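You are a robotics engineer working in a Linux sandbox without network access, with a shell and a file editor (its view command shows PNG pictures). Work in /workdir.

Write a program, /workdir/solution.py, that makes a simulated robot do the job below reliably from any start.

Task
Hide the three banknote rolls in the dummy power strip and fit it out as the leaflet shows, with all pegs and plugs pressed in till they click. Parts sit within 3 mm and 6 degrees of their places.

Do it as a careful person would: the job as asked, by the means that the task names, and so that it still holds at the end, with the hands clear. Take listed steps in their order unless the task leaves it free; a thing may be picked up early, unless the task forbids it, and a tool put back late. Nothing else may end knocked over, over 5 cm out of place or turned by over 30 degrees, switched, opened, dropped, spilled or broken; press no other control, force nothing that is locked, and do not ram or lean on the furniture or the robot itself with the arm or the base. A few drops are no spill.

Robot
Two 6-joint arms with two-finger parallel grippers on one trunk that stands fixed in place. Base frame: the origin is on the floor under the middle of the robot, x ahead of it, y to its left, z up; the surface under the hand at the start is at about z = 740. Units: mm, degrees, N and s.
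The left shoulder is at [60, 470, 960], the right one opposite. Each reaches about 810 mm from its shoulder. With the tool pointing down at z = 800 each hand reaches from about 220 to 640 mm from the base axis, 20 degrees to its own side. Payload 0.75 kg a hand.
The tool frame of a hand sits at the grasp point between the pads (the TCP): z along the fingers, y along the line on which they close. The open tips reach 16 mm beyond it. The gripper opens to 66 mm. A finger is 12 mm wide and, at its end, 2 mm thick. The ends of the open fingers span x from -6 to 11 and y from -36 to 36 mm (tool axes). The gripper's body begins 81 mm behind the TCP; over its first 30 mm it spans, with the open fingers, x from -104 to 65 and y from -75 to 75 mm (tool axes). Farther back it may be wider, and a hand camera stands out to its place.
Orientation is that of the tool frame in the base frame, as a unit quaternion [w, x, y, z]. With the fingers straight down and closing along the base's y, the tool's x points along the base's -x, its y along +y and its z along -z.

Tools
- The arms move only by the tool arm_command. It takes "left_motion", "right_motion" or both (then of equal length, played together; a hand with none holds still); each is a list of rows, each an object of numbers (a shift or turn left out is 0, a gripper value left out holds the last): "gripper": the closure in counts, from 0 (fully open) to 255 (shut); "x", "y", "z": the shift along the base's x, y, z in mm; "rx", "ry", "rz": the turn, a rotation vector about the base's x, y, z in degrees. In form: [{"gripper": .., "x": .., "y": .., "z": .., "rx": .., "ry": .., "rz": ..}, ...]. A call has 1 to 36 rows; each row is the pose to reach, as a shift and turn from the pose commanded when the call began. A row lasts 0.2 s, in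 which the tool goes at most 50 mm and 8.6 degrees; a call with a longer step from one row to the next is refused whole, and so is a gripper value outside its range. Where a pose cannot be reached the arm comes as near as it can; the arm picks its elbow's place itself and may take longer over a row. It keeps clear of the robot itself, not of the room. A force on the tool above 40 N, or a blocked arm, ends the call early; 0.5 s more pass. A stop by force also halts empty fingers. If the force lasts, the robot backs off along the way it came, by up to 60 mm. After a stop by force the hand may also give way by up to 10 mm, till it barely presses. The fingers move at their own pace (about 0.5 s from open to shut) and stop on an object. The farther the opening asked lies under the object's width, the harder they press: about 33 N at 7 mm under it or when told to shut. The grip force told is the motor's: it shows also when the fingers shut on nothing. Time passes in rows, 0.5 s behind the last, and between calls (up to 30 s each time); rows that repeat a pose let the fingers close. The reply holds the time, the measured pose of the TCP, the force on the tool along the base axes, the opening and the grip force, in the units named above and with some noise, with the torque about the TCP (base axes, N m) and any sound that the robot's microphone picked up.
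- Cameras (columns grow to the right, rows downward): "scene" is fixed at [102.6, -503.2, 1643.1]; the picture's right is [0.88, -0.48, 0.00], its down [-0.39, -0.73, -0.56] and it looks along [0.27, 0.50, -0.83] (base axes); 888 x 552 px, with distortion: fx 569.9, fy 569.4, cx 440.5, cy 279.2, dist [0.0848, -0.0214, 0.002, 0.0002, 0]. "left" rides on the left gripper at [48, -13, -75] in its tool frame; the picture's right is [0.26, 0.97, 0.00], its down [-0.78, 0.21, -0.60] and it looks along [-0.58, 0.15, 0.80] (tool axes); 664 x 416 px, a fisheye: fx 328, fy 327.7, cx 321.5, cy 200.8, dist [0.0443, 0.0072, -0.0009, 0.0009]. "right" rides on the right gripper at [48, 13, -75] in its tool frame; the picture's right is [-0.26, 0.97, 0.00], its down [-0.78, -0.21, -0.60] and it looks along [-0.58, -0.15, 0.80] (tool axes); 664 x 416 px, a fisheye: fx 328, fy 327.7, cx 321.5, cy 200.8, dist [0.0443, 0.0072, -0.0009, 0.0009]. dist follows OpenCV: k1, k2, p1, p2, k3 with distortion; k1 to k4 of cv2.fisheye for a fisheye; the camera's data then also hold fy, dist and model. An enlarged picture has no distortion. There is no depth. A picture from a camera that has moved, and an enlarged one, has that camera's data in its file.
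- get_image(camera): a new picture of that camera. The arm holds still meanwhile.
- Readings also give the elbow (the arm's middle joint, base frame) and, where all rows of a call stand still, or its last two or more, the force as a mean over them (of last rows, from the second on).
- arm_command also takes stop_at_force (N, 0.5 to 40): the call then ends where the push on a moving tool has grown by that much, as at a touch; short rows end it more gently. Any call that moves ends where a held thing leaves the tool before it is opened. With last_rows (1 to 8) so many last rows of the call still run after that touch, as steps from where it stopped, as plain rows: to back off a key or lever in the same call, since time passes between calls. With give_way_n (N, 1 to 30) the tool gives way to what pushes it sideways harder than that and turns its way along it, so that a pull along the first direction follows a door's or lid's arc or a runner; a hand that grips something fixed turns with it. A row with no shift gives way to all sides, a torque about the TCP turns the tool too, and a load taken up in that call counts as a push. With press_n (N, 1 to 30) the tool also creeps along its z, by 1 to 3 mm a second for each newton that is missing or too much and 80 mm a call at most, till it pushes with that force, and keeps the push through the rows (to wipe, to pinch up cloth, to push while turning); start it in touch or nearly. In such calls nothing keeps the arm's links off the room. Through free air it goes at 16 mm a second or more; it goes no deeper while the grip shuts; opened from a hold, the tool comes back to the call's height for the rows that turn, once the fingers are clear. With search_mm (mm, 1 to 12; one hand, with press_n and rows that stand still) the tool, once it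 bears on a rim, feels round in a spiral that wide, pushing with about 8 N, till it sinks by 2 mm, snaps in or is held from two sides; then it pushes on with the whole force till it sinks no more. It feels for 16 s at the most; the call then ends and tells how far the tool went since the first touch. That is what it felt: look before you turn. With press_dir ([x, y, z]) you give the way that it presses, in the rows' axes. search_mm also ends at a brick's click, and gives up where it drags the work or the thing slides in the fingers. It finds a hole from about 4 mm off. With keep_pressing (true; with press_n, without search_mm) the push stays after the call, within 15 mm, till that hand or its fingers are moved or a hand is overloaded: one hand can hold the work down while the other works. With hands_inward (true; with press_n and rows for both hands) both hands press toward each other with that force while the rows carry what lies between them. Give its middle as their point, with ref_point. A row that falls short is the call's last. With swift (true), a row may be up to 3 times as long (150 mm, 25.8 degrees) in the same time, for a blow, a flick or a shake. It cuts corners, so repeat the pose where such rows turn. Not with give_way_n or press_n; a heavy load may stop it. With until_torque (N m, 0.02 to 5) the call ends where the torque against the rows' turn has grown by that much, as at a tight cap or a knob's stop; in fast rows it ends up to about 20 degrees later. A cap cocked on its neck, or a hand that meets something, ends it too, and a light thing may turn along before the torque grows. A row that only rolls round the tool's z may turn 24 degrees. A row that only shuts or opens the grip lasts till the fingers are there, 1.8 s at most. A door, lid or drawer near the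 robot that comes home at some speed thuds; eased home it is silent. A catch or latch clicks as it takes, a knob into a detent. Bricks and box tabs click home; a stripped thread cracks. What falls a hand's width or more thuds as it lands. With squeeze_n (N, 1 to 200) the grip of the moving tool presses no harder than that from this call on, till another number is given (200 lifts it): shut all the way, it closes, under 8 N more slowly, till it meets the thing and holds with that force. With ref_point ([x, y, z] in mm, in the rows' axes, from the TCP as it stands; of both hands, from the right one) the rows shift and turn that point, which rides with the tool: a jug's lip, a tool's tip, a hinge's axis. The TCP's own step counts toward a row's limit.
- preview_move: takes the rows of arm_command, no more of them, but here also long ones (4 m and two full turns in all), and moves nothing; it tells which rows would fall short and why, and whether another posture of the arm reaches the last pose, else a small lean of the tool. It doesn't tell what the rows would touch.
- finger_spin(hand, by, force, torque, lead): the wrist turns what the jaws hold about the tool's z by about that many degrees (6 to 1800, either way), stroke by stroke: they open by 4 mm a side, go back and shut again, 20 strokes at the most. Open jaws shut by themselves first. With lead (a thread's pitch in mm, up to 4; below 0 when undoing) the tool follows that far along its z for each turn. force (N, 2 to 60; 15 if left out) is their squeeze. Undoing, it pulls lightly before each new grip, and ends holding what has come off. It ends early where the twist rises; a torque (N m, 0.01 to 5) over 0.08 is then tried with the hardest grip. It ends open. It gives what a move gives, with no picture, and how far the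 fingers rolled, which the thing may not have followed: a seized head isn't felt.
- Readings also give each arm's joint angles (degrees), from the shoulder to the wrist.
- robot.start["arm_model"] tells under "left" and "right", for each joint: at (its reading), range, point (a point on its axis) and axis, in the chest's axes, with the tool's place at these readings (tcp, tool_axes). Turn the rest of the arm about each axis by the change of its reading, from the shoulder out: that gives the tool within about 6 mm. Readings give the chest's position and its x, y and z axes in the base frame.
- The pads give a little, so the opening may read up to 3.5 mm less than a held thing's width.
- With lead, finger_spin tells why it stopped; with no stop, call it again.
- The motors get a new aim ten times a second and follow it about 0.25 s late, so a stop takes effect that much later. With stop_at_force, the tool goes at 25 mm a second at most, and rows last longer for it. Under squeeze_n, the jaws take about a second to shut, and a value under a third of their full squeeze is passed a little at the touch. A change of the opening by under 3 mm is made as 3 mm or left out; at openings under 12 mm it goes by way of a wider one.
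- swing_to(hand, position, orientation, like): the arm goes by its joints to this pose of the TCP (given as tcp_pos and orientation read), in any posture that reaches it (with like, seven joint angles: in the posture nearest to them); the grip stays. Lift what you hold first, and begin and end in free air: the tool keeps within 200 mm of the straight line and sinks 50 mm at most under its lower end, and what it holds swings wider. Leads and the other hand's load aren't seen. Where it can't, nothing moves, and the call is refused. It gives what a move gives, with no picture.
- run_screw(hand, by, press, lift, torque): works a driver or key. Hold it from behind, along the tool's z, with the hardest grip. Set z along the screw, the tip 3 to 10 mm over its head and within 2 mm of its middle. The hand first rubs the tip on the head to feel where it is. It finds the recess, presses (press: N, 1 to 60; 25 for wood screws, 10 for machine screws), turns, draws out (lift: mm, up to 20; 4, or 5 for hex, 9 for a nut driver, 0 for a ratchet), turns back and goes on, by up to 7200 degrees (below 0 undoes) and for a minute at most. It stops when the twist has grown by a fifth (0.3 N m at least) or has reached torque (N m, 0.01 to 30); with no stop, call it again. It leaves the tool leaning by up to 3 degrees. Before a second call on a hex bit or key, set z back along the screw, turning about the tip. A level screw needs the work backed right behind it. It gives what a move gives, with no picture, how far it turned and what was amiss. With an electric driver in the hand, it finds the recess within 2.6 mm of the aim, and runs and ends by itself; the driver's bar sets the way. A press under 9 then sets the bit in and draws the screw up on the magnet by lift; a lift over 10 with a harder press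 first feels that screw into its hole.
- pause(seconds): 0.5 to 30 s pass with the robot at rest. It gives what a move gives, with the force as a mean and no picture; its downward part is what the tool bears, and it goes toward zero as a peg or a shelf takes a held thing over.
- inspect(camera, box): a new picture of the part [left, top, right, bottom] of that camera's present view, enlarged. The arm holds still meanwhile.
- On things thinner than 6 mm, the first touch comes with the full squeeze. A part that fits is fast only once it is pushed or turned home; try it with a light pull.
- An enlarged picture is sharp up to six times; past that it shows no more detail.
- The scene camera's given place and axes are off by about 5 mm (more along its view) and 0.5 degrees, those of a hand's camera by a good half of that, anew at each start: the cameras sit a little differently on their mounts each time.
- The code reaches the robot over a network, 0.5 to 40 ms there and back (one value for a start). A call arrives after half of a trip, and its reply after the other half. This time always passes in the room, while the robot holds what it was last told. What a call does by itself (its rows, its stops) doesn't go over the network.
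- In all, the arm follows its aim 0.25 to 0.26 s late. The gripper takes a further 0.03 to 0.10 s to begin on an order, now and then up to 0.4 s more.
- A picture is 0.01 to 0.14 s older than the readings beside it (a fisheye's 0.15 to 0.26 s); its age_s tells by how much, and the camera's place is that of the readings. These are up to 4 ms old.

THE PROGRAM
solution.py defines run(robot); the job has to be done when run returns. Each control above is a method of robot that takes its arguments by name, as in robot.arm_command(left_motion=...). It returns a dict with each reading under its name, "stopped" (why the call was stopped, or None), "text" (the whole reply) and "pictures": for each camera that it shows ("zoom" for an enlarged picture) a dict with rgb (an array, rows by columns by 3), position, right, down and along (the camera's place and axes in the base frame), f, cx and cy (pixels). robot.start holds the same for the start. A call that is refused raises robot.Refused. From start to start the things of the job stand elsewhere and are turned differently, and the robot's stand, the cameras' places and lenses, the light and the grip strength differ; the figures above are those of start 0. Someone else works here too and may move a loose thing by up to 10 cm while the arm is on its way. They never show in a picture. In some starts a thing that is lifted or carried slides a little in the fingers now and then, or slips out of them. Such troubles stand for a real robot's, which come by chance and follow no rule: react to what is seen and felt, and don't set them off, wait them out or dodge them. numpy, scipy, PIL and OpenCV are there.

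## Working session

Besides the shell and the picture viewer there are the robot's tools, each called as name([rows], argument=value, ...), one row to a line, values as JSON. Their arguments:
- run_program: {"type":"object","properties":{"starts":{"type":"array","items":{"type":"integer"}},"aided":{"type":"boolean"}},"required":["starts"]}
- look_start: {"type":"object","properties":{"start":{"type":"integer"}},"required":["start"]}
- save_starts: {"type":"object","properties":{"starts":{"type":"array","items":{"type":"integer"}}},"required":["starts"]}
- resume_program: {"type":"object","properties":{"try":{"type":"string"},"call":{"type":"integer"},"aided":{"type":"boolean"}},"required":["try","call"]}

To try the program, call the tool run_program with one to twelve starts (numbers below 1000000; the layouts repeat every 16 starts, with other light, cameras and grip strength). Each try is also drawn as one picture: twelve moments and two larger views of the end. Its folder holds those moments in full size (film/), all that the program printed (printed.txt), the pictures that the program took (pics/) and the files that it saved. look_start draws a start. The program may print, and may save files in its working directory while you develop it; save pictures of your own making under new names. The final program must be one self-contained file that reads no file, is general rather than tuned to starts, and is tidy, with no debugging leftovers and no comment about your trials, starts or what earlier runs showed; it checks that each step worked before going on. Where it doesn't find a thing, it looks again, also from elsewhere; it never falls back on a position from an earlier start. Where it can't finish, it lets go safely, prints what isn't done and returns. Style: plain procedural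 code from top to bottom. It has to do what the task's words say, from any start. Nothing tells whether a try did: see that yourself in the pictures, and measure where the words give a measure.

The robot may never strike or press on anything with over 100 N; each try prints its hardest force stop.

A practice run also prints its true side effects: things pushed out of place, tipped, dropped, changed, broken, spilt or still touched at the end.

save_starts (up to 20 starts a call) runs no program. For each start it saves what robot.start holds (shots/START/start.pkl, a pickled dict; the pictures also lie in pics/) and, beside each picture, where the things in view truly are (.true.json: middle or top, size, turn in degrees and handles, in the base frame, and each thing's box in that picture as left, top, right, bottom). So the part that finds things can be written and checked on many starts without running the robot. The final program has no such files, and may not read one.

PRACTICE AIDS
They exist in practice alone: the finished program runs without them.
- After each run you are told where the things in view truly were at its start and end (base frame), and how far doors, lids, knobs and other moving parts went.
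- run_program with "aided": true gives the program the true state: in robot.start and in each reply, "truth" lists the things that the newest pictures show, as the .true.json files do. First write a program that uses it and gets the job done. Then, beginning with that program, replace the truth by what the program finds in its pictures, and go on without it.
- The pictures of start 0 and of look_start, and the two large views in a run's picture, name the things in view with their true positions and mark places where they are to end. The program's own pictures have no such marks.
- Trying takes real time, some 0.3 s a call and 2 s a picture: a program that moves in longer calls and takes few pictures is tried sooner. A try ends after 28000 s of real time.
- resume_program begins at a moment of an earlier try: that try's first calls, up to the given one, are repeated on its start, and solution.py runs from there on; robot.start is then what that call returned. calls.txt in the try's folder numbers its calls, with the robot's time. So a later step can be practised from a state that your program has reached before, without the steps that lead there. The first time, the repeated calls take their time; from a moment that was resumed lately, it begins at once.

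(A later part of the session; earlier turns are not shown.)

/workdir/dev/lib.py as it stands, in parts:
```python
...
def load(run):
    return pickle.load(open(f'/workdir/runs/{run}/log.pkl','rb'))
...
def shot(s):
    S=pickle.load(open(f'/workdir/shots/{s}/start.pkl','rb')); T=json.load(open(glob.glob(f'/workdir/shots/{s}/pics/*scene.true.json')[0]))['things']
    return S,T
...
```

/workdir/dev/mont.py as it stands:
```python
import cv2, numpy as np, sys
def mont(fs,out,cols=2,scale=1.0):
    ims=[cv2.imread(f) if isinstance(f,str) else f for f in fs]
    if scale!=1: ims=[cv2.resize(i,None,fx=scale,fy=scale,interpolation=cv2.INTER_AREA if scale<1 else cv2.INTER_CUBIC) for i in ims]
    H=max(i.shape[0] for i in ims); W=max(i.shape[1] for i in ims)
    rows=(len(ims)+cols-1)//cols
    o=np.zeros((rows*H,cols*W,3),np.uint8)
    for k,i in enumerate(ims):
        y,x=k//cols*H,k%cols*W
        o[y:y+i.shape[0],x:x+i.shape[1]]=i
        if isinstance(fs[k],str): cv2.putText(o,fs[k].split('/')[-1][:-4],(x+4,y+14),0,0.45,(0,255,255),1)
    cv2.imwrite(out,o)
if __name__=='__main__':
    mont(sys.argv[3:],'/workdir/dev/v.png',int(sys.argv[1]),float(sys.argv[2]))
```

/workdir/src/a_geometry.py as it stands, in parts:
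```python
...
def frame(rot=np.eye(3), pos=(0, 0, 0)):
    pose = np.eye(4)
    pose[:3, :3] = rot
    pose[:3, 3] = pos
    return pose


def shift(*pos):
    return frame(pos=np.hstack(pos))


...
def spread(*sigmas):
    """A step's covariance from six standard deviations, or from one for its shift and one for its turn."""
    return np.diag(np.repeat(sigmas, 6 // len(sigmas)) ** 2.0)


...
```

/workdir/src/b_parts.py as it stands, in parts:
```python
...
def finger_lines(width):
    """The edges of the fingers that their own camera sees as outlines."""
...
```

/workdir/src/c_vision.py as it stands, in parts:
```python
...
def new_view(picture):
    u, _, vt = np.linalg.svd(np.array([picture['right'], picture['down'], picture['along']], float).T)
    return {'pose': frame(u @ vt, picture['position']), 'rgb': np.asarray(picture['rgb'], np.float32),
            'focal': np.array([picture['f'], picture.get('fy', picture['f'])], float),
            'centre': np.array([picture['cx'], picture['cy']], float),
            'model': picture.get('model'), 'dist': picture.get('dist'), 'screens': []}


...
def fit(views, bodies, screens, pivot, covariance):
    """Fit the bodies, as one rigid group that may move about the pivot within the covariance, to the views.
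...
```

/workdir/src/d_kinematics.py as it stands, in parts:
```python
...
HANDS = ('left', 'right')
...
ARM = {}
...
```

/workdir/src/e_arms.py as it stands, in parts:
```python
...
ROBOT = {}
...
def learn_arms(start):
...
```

```bash
cd /workdir; cat src/j_handle.py
```

```text
# ---------------------------------------------------------------- taking a part
# Long parts are carried by both hands. Each hand keeps its own estimate (grip) of the part's pose in it.

STEADY = spread(0.1, 0.05, 0.1, 0.1, 0.2, 0.1)
SLID = spread(2.5, 0.5, 2.5, 2, 7, 2)
SIGHT_LINE = block_shape(((-4.2, -4.2, 0), (4.2, 4.2, 80)))


def drawn_back(tool, gap):
    """The tool's pose lifted by the gap, square to the line on which the fingers close."""
    return shift(gap * unit(EZ - tool[2, 1] * tool[:3, 1])) @ tool


def opening_for(width, room):
    return np.clip(width + max(4, room + 2), 13, 66)


def approach(goals, width=None):
    """Take the hands to their goals through free air."""
    if len(goals) == 1:
        clear_for(*next(iter(goals.items())))
    follow({hand: route(hand, goal) for hand, goal in goals.items()}, width)


def watch(part, hands):
    """Sharpen the pose of a lying part with each hand's camera, and make sure that it is still there."""
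    for hand in hands:
        view = look(hand, part)
        observe(part, view)
        _, seen, quality = rating(part, part['pose'], [view], screens_for(part))
        snapshot('watch', view, hand=hand, name=part['name'])
        say('   there', part['name'], seen, quality)
        if seen > 0.25 and quality < 0.4:
            lose(part)
            raise Setback('it is not where it was')


def take(part, plan):
    """Go down round the part, shut the fingers on it and lift it."""
    grasps, opening = plan['grasps'], opening_for(plan['width'], plan['room'])
    spots = dict.fromkeys(grasps, PINCH)
    clear = 9 + apply(part['pose'], part['points'])[:, 2].max() - min(apply(part['pose'] @ grasp, PINCH)[2] for grasp in grasps.values())

    def goals(gap):
        return {hand: drawn_back(part['pose'] @ grasp, gap) for hand, grasp in grasps.items()}

    approach(goals(clear + 25), opening)
    watch(part, grasps)
    straight(goals(clear))
    settle(goals(clear), spots, 0.8, 3)
    watch(part, grasps)
    settle(goals(clear), spots, 0.6, 3)
    straight(goals(3), pace=0.4)
    miss = settle(goals(0), spots, 0.6)
    say('   miss', miss, [step_between(tool_pose(h), g) for h, g in goals(0).items()])
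    if miss > 2:
        raise Setback('the fingers did not get round it')
    grips = {hand: inverse(tool_pose(hand)) @ part['pose'] for hand in grasps}
    set_width(grasps, 0, squeeze_n=12 if part['name'].startswith('roll') else 200)
    say('   widths', [ARM[hand]['width'] for hand in grasps], plan['width'])
    if any(abs(ARM[hand]['width'] + 1 - plan['width']) > 3 + 0.08 * plan['width'] for hand in grasps):
        set_width(grasps, opening)
        raise Setback('the fingers did not shut on it as planned')
    for hand, grasp in grasps.items():
        error = step_between(frame(), shift(-PINCH) @ grips[hand] @ grasp @ shift(PINCH))
        ARM[hand].update({'load': part, 'grip': motion(PINCH, error * (1, 0, 1, 0.5, 1, 0.3)) @ inverse(grasp),
                          'grip doubt': spread(0.8, 0.4, 0.8, 2, 2.5, 2) * (1 + 10 * plan['skew']) + roll_doubt(part, grips[hand]) / 2})
    part.update(seated=False, pressed=0, clicked=False)
    straight({hand: shift(0, 0, max(25, part['depth'] + 10)) @ tool_pose(hand) for hand in grasps}, pace=0.5)
    look_at_load(part)


def load_screens(view):
    """What hides the held part, and the line of sight to a peg's hole, which looks like the peg's tip."""
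    part = ARM[view['camera']]['load']
    hole = seat_pose(part)[:3, 3]
    sight = unit(view['pose'][:3, 3] - hole)
    across = unit(np.cross(sight, EX))
    return screens_for(part) + [(SIGHT_LINE, frame(np.c_[across, np.cross(sight, across), sight], hole))] * part['name'].endswith('peg')


def fit_grip(view, grip, doubt):
    """Fit the held part, from this grip and doubt (in tool axes). Returns its merit, quality, grip and doubt."""
    part, tool = ARM[view['camera']]['load'], tool_pose(view['camera'])
    axes, pivot, screens = np.kron(np.eye(2), tool[:3, :3]), apply(tool, PINCH), load_screens(view)
    covariance = axes @ doubt @ axes.T
    step, information, _, _ = fit([view], [(part['shape'], tool @ grip)], screens, pivot, covariance)
    pose = motion(pivot, step) @ tool @ grip
    worth, _, quality = rating(part, pose, [view], screens)
    return worth, quality, inverse(tool) @ pose, axes.T @ narrowed(covariance, tempered(information, 0.2, 0.3)) @ axes


def slid_grips(view):
    """The grips to which the held part has most likely slid between the pads."""
    arm, tool = ARM[view['camera']], tool_pose(view['camera'])
    part, pinch = arm['load'], apply(tool, PINCH)
    screens, view = screens_before(view, pinch, part['radius'] + 30, load_screens(view))
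    grips = [motion(PINCH, np.r_[x, 0, z, 0, angle, 0]) @ arm['grip']
             for x, z, angle in grid(range(-20, 21, 5), range(-5, 21, 5), range(-30, 31, 15) if part['sites'] else [0])]
    merits = [merit(*agreement(view, [(part['shape'], tool @ grip)], screens, 2 * pixels_per_mm(view, pinch)))[0] for grip in grips]
    return [grips[k] for k in np.argsort(merits)[-5:]]


def displacement(part, a, b):
    """By how much the part's points differ between two poses, at the most."""
    return length(apply(a, part['points']) - apply(b, part['points'])).max()


def look_at_load(part, under=None):
    """Look with each hand that holds the part, for its pose in the hand and for the part under its seat.

    Returns how far (mm) its pose in the hands has changed.
    """
    changes = []
    for hand in holders(part):
        arm, before = ARM[hand], tool_pose(hand)
        say('   width', arm['width'])
        if arm['width'] < 2:
            raise Setback('it slipped out of the fingers')
        view = look(hand, under)
        best = steady = fit_grip(view, arm['grip'], arm['grip doubt'] + STEADY)
        if steady[1] < 0.8:
            slid = max((fit_grip(view, grip, SLID) for grip in [arm['grip']] + slid_grips(view)), key=lambda found: found[0])
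            if slid[0] > steady[0] and slid[1] > steady[1] + 0.06 + 0.018 * displacement(part, slid[2], steady[2]):
                best = slid
        changes.append(displacement(part, best[2], arm['grip']))
        say('   grip', hand, steady[1], best[1], step_between(shift(-PINCH) @ arm['grip'], shift(-PINCH) @ best[2]), 'innov', step_between(before, tool_pose(hand)))
        arm['grip'], arm['grip doubt'] = best[2:]
        place_view(hand, view)
        if under is not None:
            observe(under, view)
        snapshot('load', view, hand=hand, name=part['name'])
    return max(changes)


def let_go(part, room):
    """Open the hands that hold the part and draw them back."""
    hands = holders(part)
    part['pose'] = part['last'] = tool_pose(hands[0]) @ ARM[hands[0]]['grip']
    part['doubt'] = spread(1.5, 3)
    relax(hands)
    for hand in hands:
        ARM[hand]['load'] = None
    set_width(hands, opening_for(ARM[hands[0]]['width'] + 1, room))
    straight({hand: drawn_back(tool_pose(hand), 35) for hand in hands}, pace=0.4)


# ---------------------------------------------------------------- putting it in its place
# The hands steer the lowest point of the part, as that is what has to find its way in.

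# How far toward the shoulder and across each try is aimed, and by how much a round plug is twisted for it.
TRIES = ((0.3, 0, 0), (0.7, 0, 0), (0.8, 0.6, 5), (0.8, -0.6, -5), (1.3, 0, 10), (0, 0, -10), (0.8, 1.1, 15), (0.8, -1.1, -15), (-0.5, 0, 0))


def place_goals(part, place, gap, aside=(0, 0)):
    pose = shift(aside, gap) @ (seat_pose(part) if place['seat'] else place['pose']) @ place['twin']
    return {hand: pose @ inverse(ARM[hand]['grip']) for hand in holders(part)}


def lead_spots(part, place):
    """For each hand, the point that it steers, in the tool's frame."""
    spots = {}
    for hand in holders(part):
        grip = ARM[hand]['grip']
        if not part['sites']:
            point = apply(inverse(grip), PINCH) * EY
        elif place['seat'] and part['under']:
            point = part['points'][:, 2].min() * EZ
        else:
            point = part['middle']
        spots[hand] = apply(grip, point)
    return spots


def height_over(part, place):
    say('     over', misses(place_goals(part, place, 0), lead_spots(part, place)))
    return misses(place_goals(part, place, 0), lead_spots(part, place))[:, 2].max()


def check_load(part, place):
    if look_at_load(part, PARTS.get(part['under']) if place['seat'] else None) > 5:
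        raise Setback('it slid in the fingers')


def hover(part, place, depth):
    """Carry the held part to just above its place."""
    goals = place_goals(part, place, depth + 30)
    if len(goals) == 1:
        approach(goals)
    else:
        rise = max(0, 80 - part['pose'][2, 3])
        straight({hand: shift(0, 0, rise) @ tool_pose(hand) for hand in goals}, pace=0.6)
        straight(place_goals(part, place, 80 - (seat_pose(part) if place['seat'] else place['pose'])[2, 3]), pace=0.6)
    check_load(part, place)
    straight(place_goals(part, place, depth + 12), pace=0.5)
    settle(place_goals(part, place, depth + 12), lead_spots(part, place), 0.6, 3)
    check_load(part, place)
    settle(place_goals(part, place, depth + 4), lead_spots(part, place), 0.5, 3)


def touch_down(part, place, aside):
    """Lower the part onto the mouth of its seat and lean on it a little. Returns whether it went in."""
    depth, hand = part['depth'], holders(part)[0]
    for gap in depth - np.array([0.5, 2.5, 4.5, 5.5])[:4 - part['clicks']]:
        nudge(place_goals(part, place, gap, aside), lead_spots(part, place), False)
        if height_over(part, place) < depth - 2.8:
            return True
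    for push in (8, 14) if part['clicks'] else ():
        nudge(place_goals(part, place, depth - push, 0.5 * aside - (push - 1.5) * skid(hand)), lead_spots(part, place), False)
        if height_over(part, place) < depth - 2.8 - 0.05 * push:
            return True
    return False


def enter(part, place):
    """Feel the part into the mouth of its seat; when it lands on the rim, look again and try a little aside.

    A hand that bears on something skids away from its shoulder, so the tries begin on the near side.
    """
    depth, twin = part['depth'], place['twin']
    outward = unit(sum(skid(hand) for hand in holders(part)))
    for attempt, (near, across, twist) in enumerate(TRIES):
        if attempt and part['round']:
            place['twin'] = twin @ turn(EZ, twist)
            straight(place_goals(part, place, depth + 5), pace=0.5)
        elif attempt:
            nudge(place_goals(part, place, depth + 3), lead_spots(part, place), False)
        if attempt % 3 < 2:
            check_load(part, place)
        aside = (across * outward[::-1] * (1, -1) - near * outward) * (0.5 if part['round'] else 1)
        miss = settle(place_goals(part, place, depth + 1.2, aside), lead_spots(part, place), 0.25, 6)
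        say('   settle', attempt, miss, aside)
        if touch_down(part, place, aside):
            return
    raise Setback('it does not go into its seat')


def sink(part, place):
    """Lower the part until it is down or sticks, or as far as the fingers have room."""
    floor = place['lift']
    for gap in np.r_[np.arange(height_over(part, place) - 5, floor, -5), floor - 1, floor - 1]:
        nudge(place_goals(part, place, gap), lead_spots(part, place), False)
        if height_over(part, place) > gap + 4 and part['clicks'] and gap < part['depth'] - 10:
            break


def drive_home(part, place):
    """Press the held part into its seat, if the fingers have room to follow it. Returns whether it clicked."""
    check_load(part, place)
    hand = holders(part)[0]
    part['pressed'] += 1
    return place['lift'] < 1.5 and bear_down(hand, place_goals(part, place, 0)[hand], lead_spots(part, place)[hand])


def stand_in_seat(part, height):
    """Take the part to stand in its seat at about this height."""
    part['pose'] = part['last'] = shift(0, 0, max(0, height)) @ seat_pose(part)
    if part['clicks']:
        part['doubt'] = spread(0.6, 0.6, 2.5, 1, 1, 1) if part['clicked'] else spread(1.5, 1.5, 3.5, 6, 6, 2)
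    else:
        part['doubt'] = spread(1.5, 3 if part['sites'] else 0.7)


def put(part, due):
    """Put the held part in its seat if it is due and the grip allows that, else down on the way.

    Returns whether it went to its seat.
    """
    place, clicks = choose_place(part, due), ROBOT['clicks']
    say('   place', place['seat'], place['room'], place['lift'], place['cost'])
    hover(part, place, part['depth'] if place['seat'] else 0)
    if place['seat'] and not part['name'].startswith('roll'):
        enter(part, place)
    else:
        check_load(part, place)
        settle(place_goals(part, place, max(place['lift'], part['depth'] * place['seat']) + 1.5), lead_spots(part, place), 0.5, 4)
    sink(part, place)
    if place['seat'] and part['clicks']:
        part['clicked'] = ROBOT['clicks'] > clicks or drive_home(part, place)
    height = height_over(part, place)
    let_go(part, place['room'])
    if place['seat']:
        stand_in_seat(part, height * (part['clicks'] and not part['clicked']))
    return place['seat']


def press_home(part):
    """Press on the part's top with the fingertips. Returns the hand that did it."""
    top, maps = part['points'][:, 2].max() * EZ, room_maps(part)
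    width = 14.0 if part['under'].endswith('socket') else 0.0
    tilts, yaws = grid(range(-55, 56, 5), range(0, 360, 15)).T
    tips = np.c_[PINCH[0] - np.clip(tilts, -5, 5), 0 * tilts, 16 + 0 * tilts]
    tools = np.array([turn(EZ, yaw) @ turn(EY, tilt) @ DOWNWARD @ shift(-tip) for tilt, yaw, tip in zip(tilts, yaws, tips)])
    costs = np.array([tool_costs(hand, shift(apply(seat_pose(part), top)) @ tools, np.array(width), maps)[0] for hand in HANDS])
    k, best = np.unravel_index(np.argmin(costs + np.abs(tilts) / 40), costs.shape)
    if costs[k, best] == np.inf:
        raise Setback('no hand can press on it')
    hand, spots = HANDS[k], {HANDS[k]: tips[best]}
    say('   thumb', hand, tilts[best], yaws[best], costs[k, best])

    def goals(gap):
        return {hand: shift(apply(part['pose'], top) + gap * EZ) @ tools[best]}

    approach(goals(30), 45)
    watch(part, [hand])
    say('   stands', off_seat(part))
    straight(goals(10), width=width, pace=0.5)
    for gap in (5, 2):
        settle(goals(gap), spots, 0.7, 3)
    nudge(goals(-1), spots, False)
    say('   touch', misses(goals(0), spots))
    part['pressed'] += 1
    part['clicked'] |= bear_down(hand, shift(apply(seat_pose(part), top)) @ tools[best], tips[best])
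    stand_in_seat(part, 0 if part['clicked'] else 4)
    straight(goals(35), width=50, pace=0.5)
    return hand
```

```bash
cd /workdir; cat src/k_job.py; cat dev/tap.py dev/e9.py; cat dev/lib.py
```

```text
# ---------------------------------------------------------------- the job

STEPS = (('roll 1', 'roll 2', 'roll 3'), ('deck',), ('switch', 'red socket', 'yellow socket', 'green socket', 'blue socket'),
         ('frame',), ('left peg', 'right peg'), ('charger', 'adaptor', 'night light', 'repeller'), ('stick',))
PATIENCE = 3400


def off_seat(part):
    """The step from the part's seat to its pose, in the nearest of its look-alike turns."""
    twins = list(part['twins']) + [turn(EX, 180) @ twin for twin in part['twins'] if part['name'].startswith('roll')]
    return min((step_between(seat_pose(part), part['pose'] @ twin) for twin in twins), key=lambda step: length(step[3:]))


def in_mouth(part):
    """Whether the part stands in its seat, if not yet all the way down."""
    off = off_seat(part)
    return length(off[:2]) < 6 and off[2] < part['depth'] - 2 and length(off[3:]) < 25


def judge_seat(part):
    """Mark the part as seated if it is seen down in its seat and has been pressed home where it needs that."""
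    off = off_seat(part)
    say('   off seat', off, part['pressed'])
    if part['clicks']:
        home = in_mouth(part) and (part['clicked'] and off[2] < 4 or part['pressed'] >= 3 and off[2] < 1.5)
    else:
        home = length(off[:2]) < 3.5 and off[2] < 2.2 and length(off[3:5]) < 4 and abs(off[5]) < 12
    if home:
        part['pose'] = part['last'] = nudged(seat_pose(part), np.clip(off, -0.6, 0.6) * (1, 1, 0, 0, 0, 1) * bool(part['sites']))
        part.update(seated=True, doubt=spread(0.5, 0.5, 0.2, 0.2, 0.2, 0.8 if part['sites'] else 0.15))


def give_up_hold(part):
    """Lower the hands that still grip the part as far as there is room, and open them."""
    hands, heights = holders(part), height_map()
    goals = {hand: shift(0, 0, 2 - max(2, headroom(heights, tool_pose(hand), hand_points(hand)))) @ tool_pose(hand)
             for hand in hands if ARM[hand]['width'] > 2.5}
    try:
        if goals:
            straight(goals, pace=0.4)
    except Setback as setback:
        print('lowering %s: %s' % (part['name'], setback))
    part['pose'] = tool_pose(hands[0]) @ ARM[hands[0]]['grip']
    for hand in hands:
        ARM[hand]['load'] = None
    set_width(hands, 66)
    lose(part)


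def back_off():
    """After a setback, take stock of what the hands hold and lift them clear."""
    call('arm_command', **{hand + '_motion': [{}] * 4 for hand in HANDS})
    for hand in HANDS:
        if ARM[hand]['load'] is not None and ARM[hand]['width'] < 2.5:
            give_up_hold(ARM[hand]['load'])
    low = [hand for hand in HANDS if tool_pose(hand)[2, 3] < 150]
    if low:
        straight({hand: drawn_back(tool_pose(hand), 30) for hand in low}, pace=0.5)


def attempt(label, action, *arguments):
    """Carry out the action; after a setback, report it and back off. Returns the action's result, or None."""
    try:
        return action(*arguments)
    except Setback as setback:
        say('   SETBACK', setback)
        print('%s: %s' % (label, setback))
        ROBOT['setbacks'] += 1
    for _ in range(3):
        try:
            return back_off()
        except Setback as setback:
            say('   SETBACK in back off', setback)
            print('backing off: %s' % setback)
    return None


def make_room(part):
    """Move away a loose part that keeps the hands from this one or from its seat, if there is such a part."""
    choose = choose_grasp if part['sites'] else choose_ends

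    def gap(other):
        return min(distance(other['pose'], pose)[0] for pose in (part['pose'], seat_pose(part)))

    near = [other for other in placed_parts(part) if other['sites'] and not other['seated'] and gap(other) < 135 + part['radius']]
    for other in sorted(near, key=gap):
        pose, other['pose'] = other['pose'], None
        helps = choose(part) is not None
        other['pose'] = pose
        if helps and choose_grasp(other, False) is not None:
            work_on(other, False)
            return


def advance(part, due):
    """One round of work on the part: find it, then take it and put it down or press it home. Returns whether that is all."""
    if not holders(part):
        if not locate(part):
            raise Setback('it is not to be seen')
        if due:
            judge_seat(part)
        if part['seated']:
            return True
        if part['clicks'] and due and in_mouth(part):
            watch(part, [press_home(part)])
            judge_seat(part)
            return part['seated']
        plan = choose_grasp(part, due) if part['sites'] else choose_ends(part)
        if plan is None:
            if due:
                make_room(part)
            raise Setback('there is no way to take it')
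        say('   plan', plan['cost'], plan['room'], plan['width'], [(h, (part['pose'] @ g)[:3, 2]) for h, g in plan['grasps'].items()], part['pose'][:3, 3])
        take(part, plan)
    hands = holders(part)
    if put(part, due):
        watch(part, hands)
        judge_seat(part)
    return part['seated'] or not due


def set_down(part):
    """Empty the hands that hold the part."""
    for action, arguments in [(put, (part, False))] * 3 + [(give_up_hold, (part,))]:
        if holders(part):
            attempt(part['name'], action, *arguments)


def work_on(part, due=True):
    """Bring the part to its seat, or only to a better place if it is not due yet. The hands end empty."""
    checkpoint(part['name'])
    for k in range(9):
        say(part['name'], k, ROBOT['clock'])
        setbacks = ROBOT['setbacks']
        if ROBOT['clock'] > PATIENCE or attempt(part['name'], advance, part, due):
            break
        part['setbacks'] += ROBOT['setbacks'] > setbacks
        if k % 3 == 2:
            set_down(part)
            if part['pose'] is None:
                break
    set_down(part)


def clear_the_way():
    """Move the pegs and plugs that would be out of the hands' reach once the strip is built up."""
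    built = [PARTS[name] for step in STEPS[1:5] for name in step]
    for part in (PARTS[name] for step in STEPS[4:6] for name in step):
        if cost_after(part, [other for other in built if other is not part]) >= 100 > cost_after(part, []):
            work_on(part, False)


def inspect_step(parts):
    """Look along the strip once more, and unmark the parts that are not in their seats any longer."""
    views = [look_from(*viewpoint(hand, np.array([0, SIDE[hand] * 70, 50.0]), 150)[1:]) for hand in HANDS]
    for part in (part for part in parts if part['seated']):
        _, seen, quality = rating(part, part['pose'], views, screens_for(part))
        say('   check', part['name'], seen, quality)
        if quality < (0.4 if part['clicked'] else 0.6) and seen > 0.15:
            part.update(seated=False, doubt=LEANING)


def build():
    """Take the leaflet's steps in their order. A step that has not worked is taken up again after a new survey."""
    failures = 0
    attempt('survey', survey)
    for step in STEPS:
        parts = [PARTS[name] for name in step]
        if step == ('deck',):
            clear_the_way()
        while not all(part['seated'] for part in parts):
            for part in best_order(parts):
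                if not part['seated']:
                    work_on(part)
            attempt('check', inspect_step, parts)
            if not all(part['seated'] for part in parts):
                failures += 1
                if failures > 6 or ROBOT['clock'] > PATIENCE:
                    return
                attempt('survey', survey)


def begin(robot):
    """Learn the arms and their cameras, and find the board. Returns whether it is found."""
    ROBOT.update(api=robot, clicks=0, setbacks=0)
    PARTS.update(new_parts())
    learn_arms(robot.start)
    find_board(robot.start['pictures']['scene'])
    for hand in HANDS:
        first = new_view(robot.start['pictures'][hand])
        follow({hand: [HOME]})
        calibrate_camera(hand, [first, hand_view(hand)])
    if not any(find_board(call('get_image', camera='scene')['pictures']['scene']) for _ in range(3)):
        return False
    for hand in HANDS:
        look_from(*viewpoint(hand, np.array([-30, SIDE[hand] * 110, 15.0]), 150)[1:])
    return True


def run(robot):
    if attempt('start', begin, robot):
        build()
    else:
        print('The power strip was not found.')
    for hand in HANDS:
        attempt('parking', park, hand)
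    undone = [name for name, part in PARTS.items() if not part['seated']]
    print('Not done: %s.' % ', '.join(undone) if undone else 'The rolls are hidden and the power strip is fitted out.')


import pickle, copy, glob, os
OUT = open('log.txt', 'w')
CALLS = [0]


class Counted:
    def __init__(self, robot):
        self.robot, self.start, self.Refused = robot, robot.start, robot.Refused

    def __getattr__(self, name):
        def call(**kw):
            CALLS[0] += 1
            reply = getattr(self.robot, name)(**kw)
            if name != 'get_image':
                extra = [l for l in reply['text'].split('\n') if any(w in l.lower() for w in ('sound', 'click', 'thud', 'short', 'heard', 'press', 'search', 'gave', 'sank'))]
                if extra or reply['stopped']: say('      #%d' % CALLS[0], name, reply['stopped'], extra)
            elif 'truth' in reply:
                TRUTH[:] = [reply['truth']]
            return reply
        return call


TRUTH = []


def say(*a):
    with np.printoptions(suppress=True, precision=2, linewidth=250):
        print(*[str(round(float(x), 2) if isinstance(x, (float, np.floating)) else x).replace('array', '').replace('\n', '') for x in a], file=OUT, flush=True)


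def packed(view):
    d = {k: v for k, v in view.items() if k not in ('rgb', 'distances', 'screens', 'gains', 'shown')}
    d['png'] = cv2.imencode('.png', view['rgb'].astype(np.uint8))[1]
    return d


def state():
    arms = {h: {k: (v['name'] if k == 'load' and v is not None else copy.deepcopy(v)) for k, v in ARM[h].items()} for h in HANDS}
    parts = {n: {k: copy.deepcopy(p.get(k)) for k in ('pose', 'doubt', 'seated', 'last', 'setbacks', 'pressed', 'clicked')} for n, p in PARTS.items()}
    return dict(arms=arms, parts=parts, robot={k: copy.deepcopy(ROBOT[k]) for k in ROBOT if k not in ('api', 'heights')}, call=CALLS[0])


def snapshot(tag, view=None, **more):
    with open('trace.pkl', 'ab') as f:
        pickle.dump(dict(state(), tag=tag, view=None if view is None else packed(view), truth=TRUTH[0] if TRUTH else None, **more), f)


def checkpoint(tag):
    reply = ROBOT['api'].pause(seconds=0.5); take_readings(reply)
    say('=== #%d' % CALLS[0], tag, 'clock', ROBOT['clock'], 'cpu', time.process_time())
    key = '_'.join('%d' % round(x / 2) for h in HANDS for x in reply[h + '_tcp_pos'])
    os.makedirs('states', exist_ok=True)
    pickle.dump(dict(state(), where=np.r_[reply['left_tcp_pos'], reply['right_tcp_pos']]), open('states/%d.pkl' % CALLS[0], 'wb'))


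def restore(robot):
    S = robot.start; where = np.r_[S['left_tcp_pos'], S['right_tcp_pos']]
    k = os.getcwd().split('start')[-1].split('_')[0]
    found = [pickle.load(open(f, 'rb')) for f in glob.glob('/workdir/runs/*_start%s*/states/*.pkl' % k)]
    st = min(found, key=lambda s: length(s['where'] - where) + abs(s['robot']['clock'] - S['clock']))
    say('restored', st['call'], length(st['where'] - where), st['robot']['clock'] - S['clock'])
    PARTS.update(new_parts()); ROBOT.update(dict(clicks=0), **st['robot'], api=robot); CALLS[0] = st['call']
    for n, p in st['parts'].items(): PARTS[n].update({k: v for k, v in p.items() if v is not None or k != 'clicked'})
    for h, a in st['arms'].items(): ARM[h] = dict(a, load=PARTS.get(a['load']))


_look_from = look_from
NOW = ['']


def look_from(hand, pose):
    view = _look_from(hand, pose)
    snapshot('at', view, hand=hand, name='at ' + NOW[0])
    return view


_run = run


def run(robot):
    robot = Counted(robot)
    if LAST == 'resume':
        restore(robot)
        ROBOT.setdefault('setbacks', 0)
        globals()['begin'] = lambda robot: True
        globals()['survey'], keep = (lambda: globals().update(survey=keep)), survey
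    _run(robot)
    say('UNDONE', [n for n, p in PARTS.items() if not p['seated']], 'setbacks', ROBOT['setbacks'])
    checkpoint('end')
import pickle,sys,glob,json,time,os
sys.path.insert(0,'/workdir/dev')
for _f in sorted(glob.glob('/workdir/src/[a-y]_*.py')):
    exec(compile(open(_f).read(),_f,'exec'))
np.set_printoptions(suppress=True,precision=2,linewidth=200)
def load(run):
    return pickle.load(open(f'/workdir/runs/{run}/log.pkl','rb'))
def draw(view,bodies,others=[],scale=1,box=None,gamma=1):
    im=(255*(view['rgb'][...,::-1]/255)**gamma).astype(np.uint8); o=np.zeros(2)
    if box is not None:
        box=[max(0,int(b)) for b in box]; im=im[box[1]:box[3],box[0]:box[2]]; o=np.array(box[:2])
    im=cv2.resize(im,None,fx=scale,fy=scale,interpolation=cv2.INTER_CUBIC)
    if bodies:
      e=visible_edges(view,bodies,others)
      for u,ol in zip((project(view,e[:,:3])-o+.5)*scale-.5,e[:,7]):
        cv2.circle(im,(int(u[0]*16),int(u[1]*16)),14,(255,0,255) if ol else (0,255,255),-1,cv2.LINE_AA,4)
    return im
def crop(view,bodies,point,mm,size=360,others=[],gamma=1):
    u=project(view,np.array(point,float)); r=max(8,int(mm*pixels_per_mm(view,np.array(point,float)))); H,W=view['rgb'].shape[:2]
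    u=np.clip(u,0,[W-1,H-1])
    return draw(view,bodies,others,size/(2*r),[u[0]-r,u[1]-r,u[0]+r,u[1]+r],gamma)
def shot(s):
    S=pickle.load(open(f'/workdir/shots/{s}/start.pkl','rb')); T=json.load(open(glob.glob(f'/workdir/shots/{s}/pics/*scene.true.json')[0]))['things']
    return S,T
from mont import mont
def trace(run):
    out=[]
    with open(glob.glob(f'/workdir/runs/{run}/trace.pkl')[0],'rb') as f:
        while True:
            try: out.append(pickle.load(f))
            except EOFError: return out
def unpack(r):
    for h in HANDS: ARM[h]=dict(r['arms'][h],load=None)
    ROBOT.update(r['robot']); ROBOT.pop('heights',None)
    v=dict(r['view']); v['rgb']=cv2.imdecode(v.pop('png'),1).astype(np.float32); v['screens']=robot_bodies(r.get('hand') or 'scene')
    return v
def full(r):
    """Restore the whole state of a snapshot and return its view."""
    if not PARTS: PARTS.update(new_parts())
    for n,p in r['parts'].items(): PARTS[n].update(p)
    for h in HANDS: ARM[h]=dict(r['arms'][h],load=PARTS.get(r['arms'][h]['load']))
    ROBOT.update(r['robot']); ROBOT.pop('heights',None)
    if r['view'] is None: return None
    v=dict(r['view']); v['rgb']=cv2.imdecode(v.pop('png'),1).astype(np.float32); v['screens']=robot_bodies(v['camera'])
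    return v
def overlay(r,scale=1,box=None,gamma=.75):
    v=full(r); im=draw(v,screens_for(),[],scale,box,gamma)
    cv2.putText(im,'#%d %s %s %s'%(r['call'],r['tag'],r.get('name',''),v['camera']),(4,14),0,.5,(0,255,0),1); return im
def things(r):
    T=r['truth']; return (T['things'] if isinstance(T,dict) else T) or []
def tru(r,*words):
    return [(t['name'].split()[-1],[t[k] for k in t if k not in ('name','box','size','handles')]) for t in things(r) if any(w in t['name'] for w in words)]
```

```bash
cd /workdir; ls shots | tr '\n' ' '; echo; ls runs | tail -32 | tr '\n' ' '; echo; ls runs/028_start13 runs/028_start13/pics | head -30; cat runs/028_start13/pics/$(ls runs/028_start13/pics | grep json | head -1); ls dev; du -sh runs; df -h /workdir | tail -1
```

```text
0 1 10 11 12 13 14 15 2 3 4 5 6 7 8 9 
023_start12 023_start13 023_start14 023_start15 023_start8 023_start9 024_start0 024_start1 024_start2 024_start3 025_start0 025_start1 026_start0 026_start1 027_start0 027_start1 027_start10 027_start2 027_start3 027_start4 027_start5 027_start9 028_start11 028_start12 028_start13 028_start14 028_start15 028_start5 028_start6 028_start7 028_start8 028_start9 
runs/028_start13:
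calls.txt
film
film.png
log.txt
pics
printed.txt
solution.py
states
trace.pkl

runs/028_start13/pics:
000_left.json
000_left.png
000_right.json
000_right.png
000_scene.json
000_scene.png
002_left.json
002_left.png
005_right.json
005_right.png
006_scene.json
006_scene.png
008_left.json
008_left.png
013_right.json
013_right.png
017_left.json
017_left.png
{"position": [277.5, 127.6, 1083.5], "right": [-0.2547, 0.9669, 0.013], "down": [0.7818, 0.198, 0.5912], "along": [0.5691, 0.1607, -0.8064], "f": 328.0, "cx": 321.5, "cy": 200.8, "fy": 327.7, "dist": [0.0443, 0.0072, -0.0009, 0.0009], "model": "fisheye", "age_s": 0.22}P.json
P2.json
a.png
a.txt
a5.py
a6.py
att.sh
b.png
b.txt
boards.pkl
bundle.py
camfit.py
camfit_005_start0.pkl
camfit_005_start14.pkl
camfit_005_start9.pkl
camfit_006_start4.pkl
cams.pkl
colours.pkl
colours.py
det.py
e1.py
e2.py
e3.py
e4.py
e5.py
e6.py
e7.py
e8.py
e9.py
ed.py
en.py
en.sh
exp_head.py
f.sh
finger.pkl
fingerfit.py
gr.py
harness.py
hull.npz
hull.py
kin1.py
kin2.py
label.py
labels.pkl
lg.sh
lib.py
m0.png
m1.png
m2.png
m3.png
measure1.py
measure2.py
mk.sh
mock.py
mont.py
ortho.py
p1.txt
p2.txt
par.sh
params.py
pc.py
pg.py
pg2.py
plan.py
plot.py
sh.py
shc.py
show.py
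sv.py
sysid.py
sysid2.py
sysid3.py
sysid4.py
sysid5.py
sysid6.py
sysid7.py
t.py
t2.py
tap.py
tr.py
v.png
v2.png
7.6G	runs
/dev/vda        252G  9.1G   73G  12% /
```

```bash
cd /workdir/dev; export OMP_NUM_THREADS=1; cat > cal.py <<'E'
from lib import *
def pic(p):
    d=json.load(open(p+'.json')); d['rgb']=cv2.imread(p+'.png')[...,::-1]; return d
runs=sorted(glob.glob('/workdir/runs/02[78]_*'))
for r in runs:
    s=int(r.split('start')[-1]); S,_=shot(s)
    learn_arms(S); ROBOT['stand']=shift(-528,-50,-748)
    for hand in HANDS:
        fs=sorted(glob.glob(r+'/pics/*_%s.png'%hand))[:2]
        views=[new_view(pic(f[:-4])) for f in fs]
        arm=ARM[hand]; cam=arm['camera']; views=[dict(v,pose=cam,screens=[]) for v in views]
        pivot=cam[:3,3]; out=[]; t=time.time()
        for k in range(6):
            step,info,n,share=fit(views,[(finger_lines(arm['width']),frame())],[],pivot,spread(2.5 if k<3 else 4,0.3))
            out.append('%.2f %s'%(share,step[:3].round(1)))
        print(r[-11:],hand,' | '.join(out),'%.1f'%(time.time()-t))
E
python cal.py
```

```text
/027_start0 left 1.00 [-2.  -1.  -2.3] | 1.00 [-2.  -1.  -2.3] | 1.00 [-2.  -1.  -2.3] | 1.00 [-2.  -1.  -2.3] | 1.00 [-2.  -1.  -2.3] | 1.00 [-2.  -1.  -2.3] 0.4
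/027_start0 right 0.98 [ 1.6  3.4 -0.6] | 0.98 [ 1.6  3.4 -0.6] | 0.98 [ 1.6  3.4 -0.6] | 0.98 [ 1.6  3.5 -0.6] | 0.98 [ 1.6  3.5 -0.6] | 0.98 [ 1.6  3.5 -0.6] 0.4
/027_start1 left 1.00 [-0.9 -2.4 -6.1] | 1.00 [-0.9 -2.4 -6.1] | 1.00 [-0.9 -2.4 -6.1] | 1.00 [-1.  -2.4 -6.2] | 1.00 [-1.  -2.4 -6.2] | 1.00 [-1.  -2.4 -6.2] 0.4
/027_start1 right 0.99 [ 3.6  1.9 -7.6] | 0.99 [ 3.6  1.9 -7.6] | 0.99 [ 3.6  1.9 -7.6] | 0.99 [ 3.6  1.9 -7.6] | 0.99 [ 3.6  1.9 -7.6] | 0.99 [ 3.6  1.9 -7.6] 0.4
027_start10 left 0.99 [-7.2 -0.1  7.4] | 0.74 [-4.4 -2.7  0.8] | 0.73 [-4.5 -2.7  0.7] | 0.99 [-7.2 -0.2  7.5] | 0.99 [-7.2 -0.2  7.5] | 0.99 [-7.2 -0.2  7.5] 0.4
027_start10 right 0.98 [ 3.4 -1.5 -0.9] | 0.98 [ 3.4 -1.5 -0.9] | 0.98 [ 3.4 -1.5 -0.9] | 0.98 [ 3.5 -1.5 -0.9] | 0.98 [ 3.5 -1.5 -0.9] | 0.98 [ 3.5 -1.5 -0.9] 0.5
/027_start2 left 1.00 [0.2 1.4 1. ] | 1.00 [0.2 1.4 1. ] | 1.00 [0.2 1.4 1. ] | 1.00 [0.2 1.5 1. ] | 1.00 [0.2 1.5 1. ] | 1.00 [0.2 1.5 1. ] 0.5
/027_start2 right 0.99 [ 1.9 -0.3 -1. ] | 0.99 [ 1.9 -0.3 -1. ] | 0.99 [ 1.9 -0.3 -1. ] | 0.99 [ 1.9 -0.3 -1. ] | 0.99 [ 1.9 -0.3 -1. ] | 0.99 [ 1.9 -0.3 -1. ] 0.4
/027_start3 left 0.99 [-4.6  2.8 -4. ] | 0.99 [-4.6  2.8 -4. ] | 0.99 [-4.6  2.8 -4. ] | 0.99 [-4.7  2.9 -4. ] | 0.99 [-4.7  2.9 -4. ] | 0.99 [-4.7  2.9 -4. ] 0.4
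/027_start3 right 0.99 [ 3.7  3.5 -3.7] | 0.99 [ 3.7  3.5 -3.7] | 0.99 [ 3.7  3.5 -3.7] | 0.99 [ 3.7  3.6 -3.7] | 0.99 [ 3.7  3.6 -3.7] | 0.99 [ 3.7  3.6 -3.7] 0.4
/027_start4 left 0.99 [4.  0.3 1.7] | 0.99 [4.  0.3 1.7] | 0.99 [4.  0.3 1.7] | 1.00 [4.1 0.3 1.7] | 1.00 [4.1 0.3 1.7] | 1.00 [4.1 0.3 1.7] 0.5
/027_start4 right 0.99 [-3.9 -2.9  3.5] | 0.99 [-3.9 -2.9  3.5] | 0.99 [-3.9 -2.9  3.5] | 0.99 [-4.  -3.   3.6] | 0.99 [-4.  -3.   3.6] | 0.99 [-4.  -3.   3.6] 0.5
/027_start5 left 0.99 [-4.1 -3.   2. ] | 0.99 [-4.1 -3.   2. ] | 0.99 [-4.1 -3.   2. ] | 0.99 [-4.1 -3.1  2. ] | 0.99 [-4.1 -3.1  2. ] | 0.99 [-4.1 -3.1  2. ] 0.4
/027_start5 right 0.99 [ 2.8  1.2 -5. ] | 0.99 [ 2.8  1.2 -5. ] | 0.99 [ 2.8  1.2 -5. ] | 0.99 [ 2.8  1.2 -5.1] | 0.99 [ 2.8  1.2 -5.1] | 0.99 [ 2.8  1.2 -5.1] 0.5
/027_start9 left 0.98 [ 2.1 -0.5 -0.7] | 0.98 [ 2.1 -0.5 -0.7] | 0.98 [ 2.1 -0.5 -0.7] | 0.98 [ 2.1 -0.5 -0.7] | 0.98 [ 2.1 -0.5 -0.7] | 0.98 [ 2.1 -0.5 -0.7] 0.4
/027_start9 right 0.99 [-1.9  2.4  2.7] | 0.99 [-1.9  2.4  2.7] | 0.99 [-1.9  2.4  2.7] | 0.99 [-1.9  2.4  2.7] | 0.99 [-1.9  2.4  2.7] | 0.99 [-1.9  2.4  2.7] 0.7
028_start11 left 1.00 [-3.5 -2.4 -1. ] | 1.00 [-3.5 -2.4 -1. ] | 1.00 [-3.5 -2.4 -1. ] | 1.00 [-3.5 -2.4 -1. ] | 1.00 [-3.5 -2.4 -1. ] | 1.00 [-3.5 -2.4 -1. ] 0.5
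028_start11 right 0.99 [ 3.1 -0.9  1.7] | 0.99 [ 3.1 -0.9  1.7] | 0.99 [ 3.1 -0.9  1.7] | 0.99 [ 3.1 -1.   1.7] | 0.99 [ 3.1 -1.   1.7] | 0.99 [ 3.1 -1.   1.7] 0.4
028_start12 left 1.00 [ 2.5 -3.1 -4.9] | 1.00 [ 2.5 -3.1 -4.9] | 1.00 [ 2.5 -3.1 -4.9] | 1.00 [ 2.5 -3.1 -4.9] | 1.00 [ 2.5 -3.1 -4.9] | 1.00 [ 2.5 -3.1 -4.9] 0.4
028_start12 right 0.99 [-4.7 -4.   3.6] | 0.99 [-4.7 -4.   3.6] | 0.99 [-4.7 -4.   3.6] | 0.99 [-4.7 -4.   3.6] | 0.99 [-4.7 -4.   3.6] | 0.99 [-4.7 -4.   3.6] 0.4
028_start13 left 1.00 [-0.8 -1.4 -0.5] | 1.00 [-0.8 -1.4 -0.5] | 1.00 [-0.8 -1.4 -0.5] | 1.00 [-0.8 -1.4 -0.5] | 1.00 [-0.8 -1.4 -0.5] | 1.00 [-0.8 -1.4 -0.5] 0.4
028_start13 right 1.00 [-4.6  0.   5.7] | 0.81 [-1.8  2.4 -0.7] | 1.00 [-4.6  0.   5.7] | 1.00 [-4.6  0.   5.8] | 1.00 [-4.6  0.   5.8] | 1.00 [-4.6  0.   5.8] 0.4
028_start14 left 0.99 [-0.2 -1.2  4.2] | 0.99 [-0.2 -1.2  4.2] | 0.99 [-0.2 -1.2  4.2] | 0.98 [-0.2 -1.2  4.2] | 0.98 [-0.2 -1.2  4.2] | 0.98 [-0.2 -1.2  4.2] 0.6
028_start14 right 1.00 [-5.8  0.1  5.1] | 1.00 [-5.8  0.1  5.1] | 1.00 [-5.8  0.1  5.1] | 1.00 [-5.8  0.2  5.1] | 1.00 [-5.8  0.2  5.1] | 1.00 [-5.8  0.2  5.1] 0.4
028_start15 left 0.99 [ 4.5 -3.4 -6.3] | 0.99 [ 4.5 -3.4 -6.3] | 0.99 [ 4.5 -3.4 -6.3] | 0.99 [ 4.5 -3.4 -6.3] | 0.99 [ 4.5 -3.4 -6.3] | 0.99 [ 4.5 -3.4 -6.3] 0.4
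028_start15 right 0.97 [ 1.7  0.3 -0.9] | 0.97 [ 1.7  0.3 -0.9] | 0.97 [ 1.7  0.3 -0.9] | 0.97 [ 1.8  0.3 -0.9] | 0.97 [ 1.8  0.3 -0.9] | 0.97 [ 1.8  0.3 -0.9] 0.4
/028_start5 left 1.00 [-4.1 -2.9  2. ] | 1.00 [-4.1 -2.9  2. ] | 1.00 [-4.1 -2.9  2. ] | 1.00 [-4.1 -3.   2. ] | 1.00 [-4.1 -3.   2. ] | 1.00 [-4.1 -3.   2. ] 0.4
/028_start5 right 0.97 [ 2.8  1.2 -5. ] | 0.97 [ 2.8  1.2 -5. ] | 0.97 [ 2.8  1.2 -5. ] | 0.97 [ 2.8  1.1 -5. ] | 0.97 [ 2.8  1.1 -5. ] | 0.97 [ 2.8  1.1 -5. ] 0.4
/028_start6 left 1.00 [ 0.4 -2.2  1.3] | 1.00 [ 0.4 -2.2  1.3] | 1.00 [ 0.4 -2.2  1.3] | 1.00 [ 0.4 -2.3  1.4] | 1.00 [ 0.4 -2.2  1.4] | 1.00 [ 0.4 -2.2  1.4] 0.4
/028_start6 right 1.00 [ 1.4 -0.7  3. ] | 1.00 [ 1.4 -0.7  3. ] | 1.00 [ 1.4 -0.7  3. ] | 1.00 [ 1.4 -0.7  3.1] | 1.00 [ 1.4 -0.7  3.1] | 1.00 [ 1.4 -0.7  3.1] 0.4
/028_start7 left 0.97 [-2.2  0.2 -1.1] | 0.97 [-2.2  0.2 -1.1] | 0.97 [-2.2  0.2 -1.1] | 0.97 [-2.2  0.2 -1.1] | 0.97 [-2.2  0.2 -1.1] | 0.97 [-2.2  0.2 -1.1] 0.4
/028_start7 right 0.99 [-1.6 -0.7  1.5] | 0.99 [-1.6 -0.7  1.5] | 0.99 [-1.6 -0.7  1.5] | 0.99 [-1.6 -0.7  1.5] | 0.99 [-1.6 -0.7  1.5] | 0.99 [-1.6 -0.7  1.5] 0.5
/028_start8 left 0.98 [-3.9 -0.3  0.9] | 0.98 [-3.9 -0.3  0.9] | 0.98 [-3.9 -0.3  0.9] | 0.98 [-4.  -0.3  0.9] | 0.98 [-4.  -0.3  0.9] | 0.98 [-4.  -0.3  0.9] 0.4
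/028_start8 right 0.98 [-2.4 -2.2  1.7] | 0.98 [-2.4 -2.2  1.7] | 0.98 [-2.4 -2.2  1.7] | 0.98 [-2.4 -2.2  1.7] | 0.98 [-2.4 -2.2  1.7] | 0.98 [-2.4 -2.2  1.7] 0.4
/028_start9 left 0.97 [ 2.1 -0.5 -0.7] | 0.98 [ 2.1 -0.4 -0.7] | 0.98 [ 2.1 -0.4 -0.7] | 0.98 [ 2.1 -0.5 -0.7] | 0.97 [ 2.1 -0.5 -0.7] | 0.98 [ 2.1 -0.5 -0.7] 0.4
/028_start9 right 0.99 [-1.9  2.3  2.7] | 0.99 [-1.9  2.3  2.7] | 0.99 [-1.9  2.3  2.7] | 0.99 [-1.9  2.4  2.7] | 0.99 [-1.9  2.4  2.7] | 0.99 [-1.9  2.4  2.7] 0.4
```

```bash
cd /workdir/dev; export OMP_NUM_THREADS=1; cat pc.py; cat f.sh; grep -n "repeller" ../runs/028_start8/log.txt | head -40
```

```text
from lib import *
# pc.py RUN PART "[calls]" mm : crops round the part itself, raw and with overlay
R=[r for r in trace(sys.argv[1]) if r['view'] is not None]
name=sys.argv[2]; calls=eval(sys.argv[3]); mm=float(sys.argv[4]); ims=[]; size=int(os.environ.get('S',260))
print([(r['call'],r['tag'][0]) for r in R if name in r.get('name','') or min(calls)<=r['call']<=max(calls) and r['tag']=='at'][:80])
for c in calls:
    r=min(R,key=lambda r:abs(r['call']-c)); v=full(r); p=PARTS[name]; pose=p['pose'] if p['pose'] is not None else p['last']
    pt=apply(pose,p['middle'])
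    im=crop(v,[(p['shape'],pose)] if not os.environ.get('RAW') else [],pt,mm,size,gamma=.75); im=cv2.resize(im,(size,size)); cv2.putText(im,'#%d %s'%(r['call'],r['tag']),(4,14),0,.5,(0,255,0),1); ims.append(im)
    T=r['truth']; T=T['things'] if isinstance(T,dict) else T
    print(r['call'],'est z',pose[:3,2],'y',pose[:3,1],[{k:t[k] for k in t if k not in ('name','box')} for t in T or [] if any(w in t['name'] for w in sys.argv[5:])])
mont(ims,'v.png',1300//size,1)
#!/bin/bash
# f.sh RUN FROMCALL TOCALL : sections whose checkpoint call is in range
awk -v a="$2" -v b="$3" '/^=== /{n=substr($2,2)+0} n>=a&&n<b' /workdir/runs/$1/log.txt | grep -v "  over\|  width \|   found${X:+\\|$X}" | sed 's/innov.*//; s/trim.*//; s/  */ /g' | cut -c1-${W:-150}
7:   found repeller 0.84 1.0 [ -96.17 -216.72   20.02]
711:=== #1044 repeller clock 1761.8 cpu 149.66
712:repeller 0 1761.8
713:   close repeller 0.97 1.0
716:   there repeller 0.62 0.27
718:repeller 1 1776.9
719:   found repeller 0.89 1.0 [ -95.32 -216.7    16.97]
720:   close repeller 0.94 1.0
723:   there repeller 0.78 0.21
725:repeller 2 1799.3
726:   found repeller 0.91 1.0 [ -95.43 -216.8    17.14]
727:   close repeller 0.96 1.0
730:   there repeller 0.66 0.21
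736:   found repeller 0.85 1.0 [ -96.1  -216.54   19.68]
737:=== #1109 repeller clock 1923.1 cpu 159.57
738:repeller 0 1923.1
739:   close repeller 0.9 1.0
742:   there repeller 0.66 0.3
744:repeller 1 1938.0
745:   found repeller 0.89 1.0 [ -95.4  -216.69   17.69]
746:   close repeller 0.9 1.0
749:   there repeller 0.61 0.31
751:repeller 2 1960.7
752:   found repeller 0.86 1.0 [ -95.44 -216.65   17.72]
753:   close repeller 0.95 1.0
756:   there repeller 0.87 0.28
762:   found repeller 0.83 1.0 [ -96.21 -216.58   19.95]
763:=== #1174 repeller clock 2085.2 cpu 170.26
764:repeller 0 2085.2
765:   close repeller 0.91 1.0
768:   there repeller 1.0 0.45
769:   there repeller 1.0 0.4
802:   there repeller 0.44 0.97
804:repeller 1 2175.3
805:   close repeller 0.85 0.99
808:   there repeller 0.95 0.53
823:   there repeller 0.74 0.95
825:repeller 2 2218.2
826:   close repeller 0.97 1.0
829:   there repeller 0.93 0.68
```

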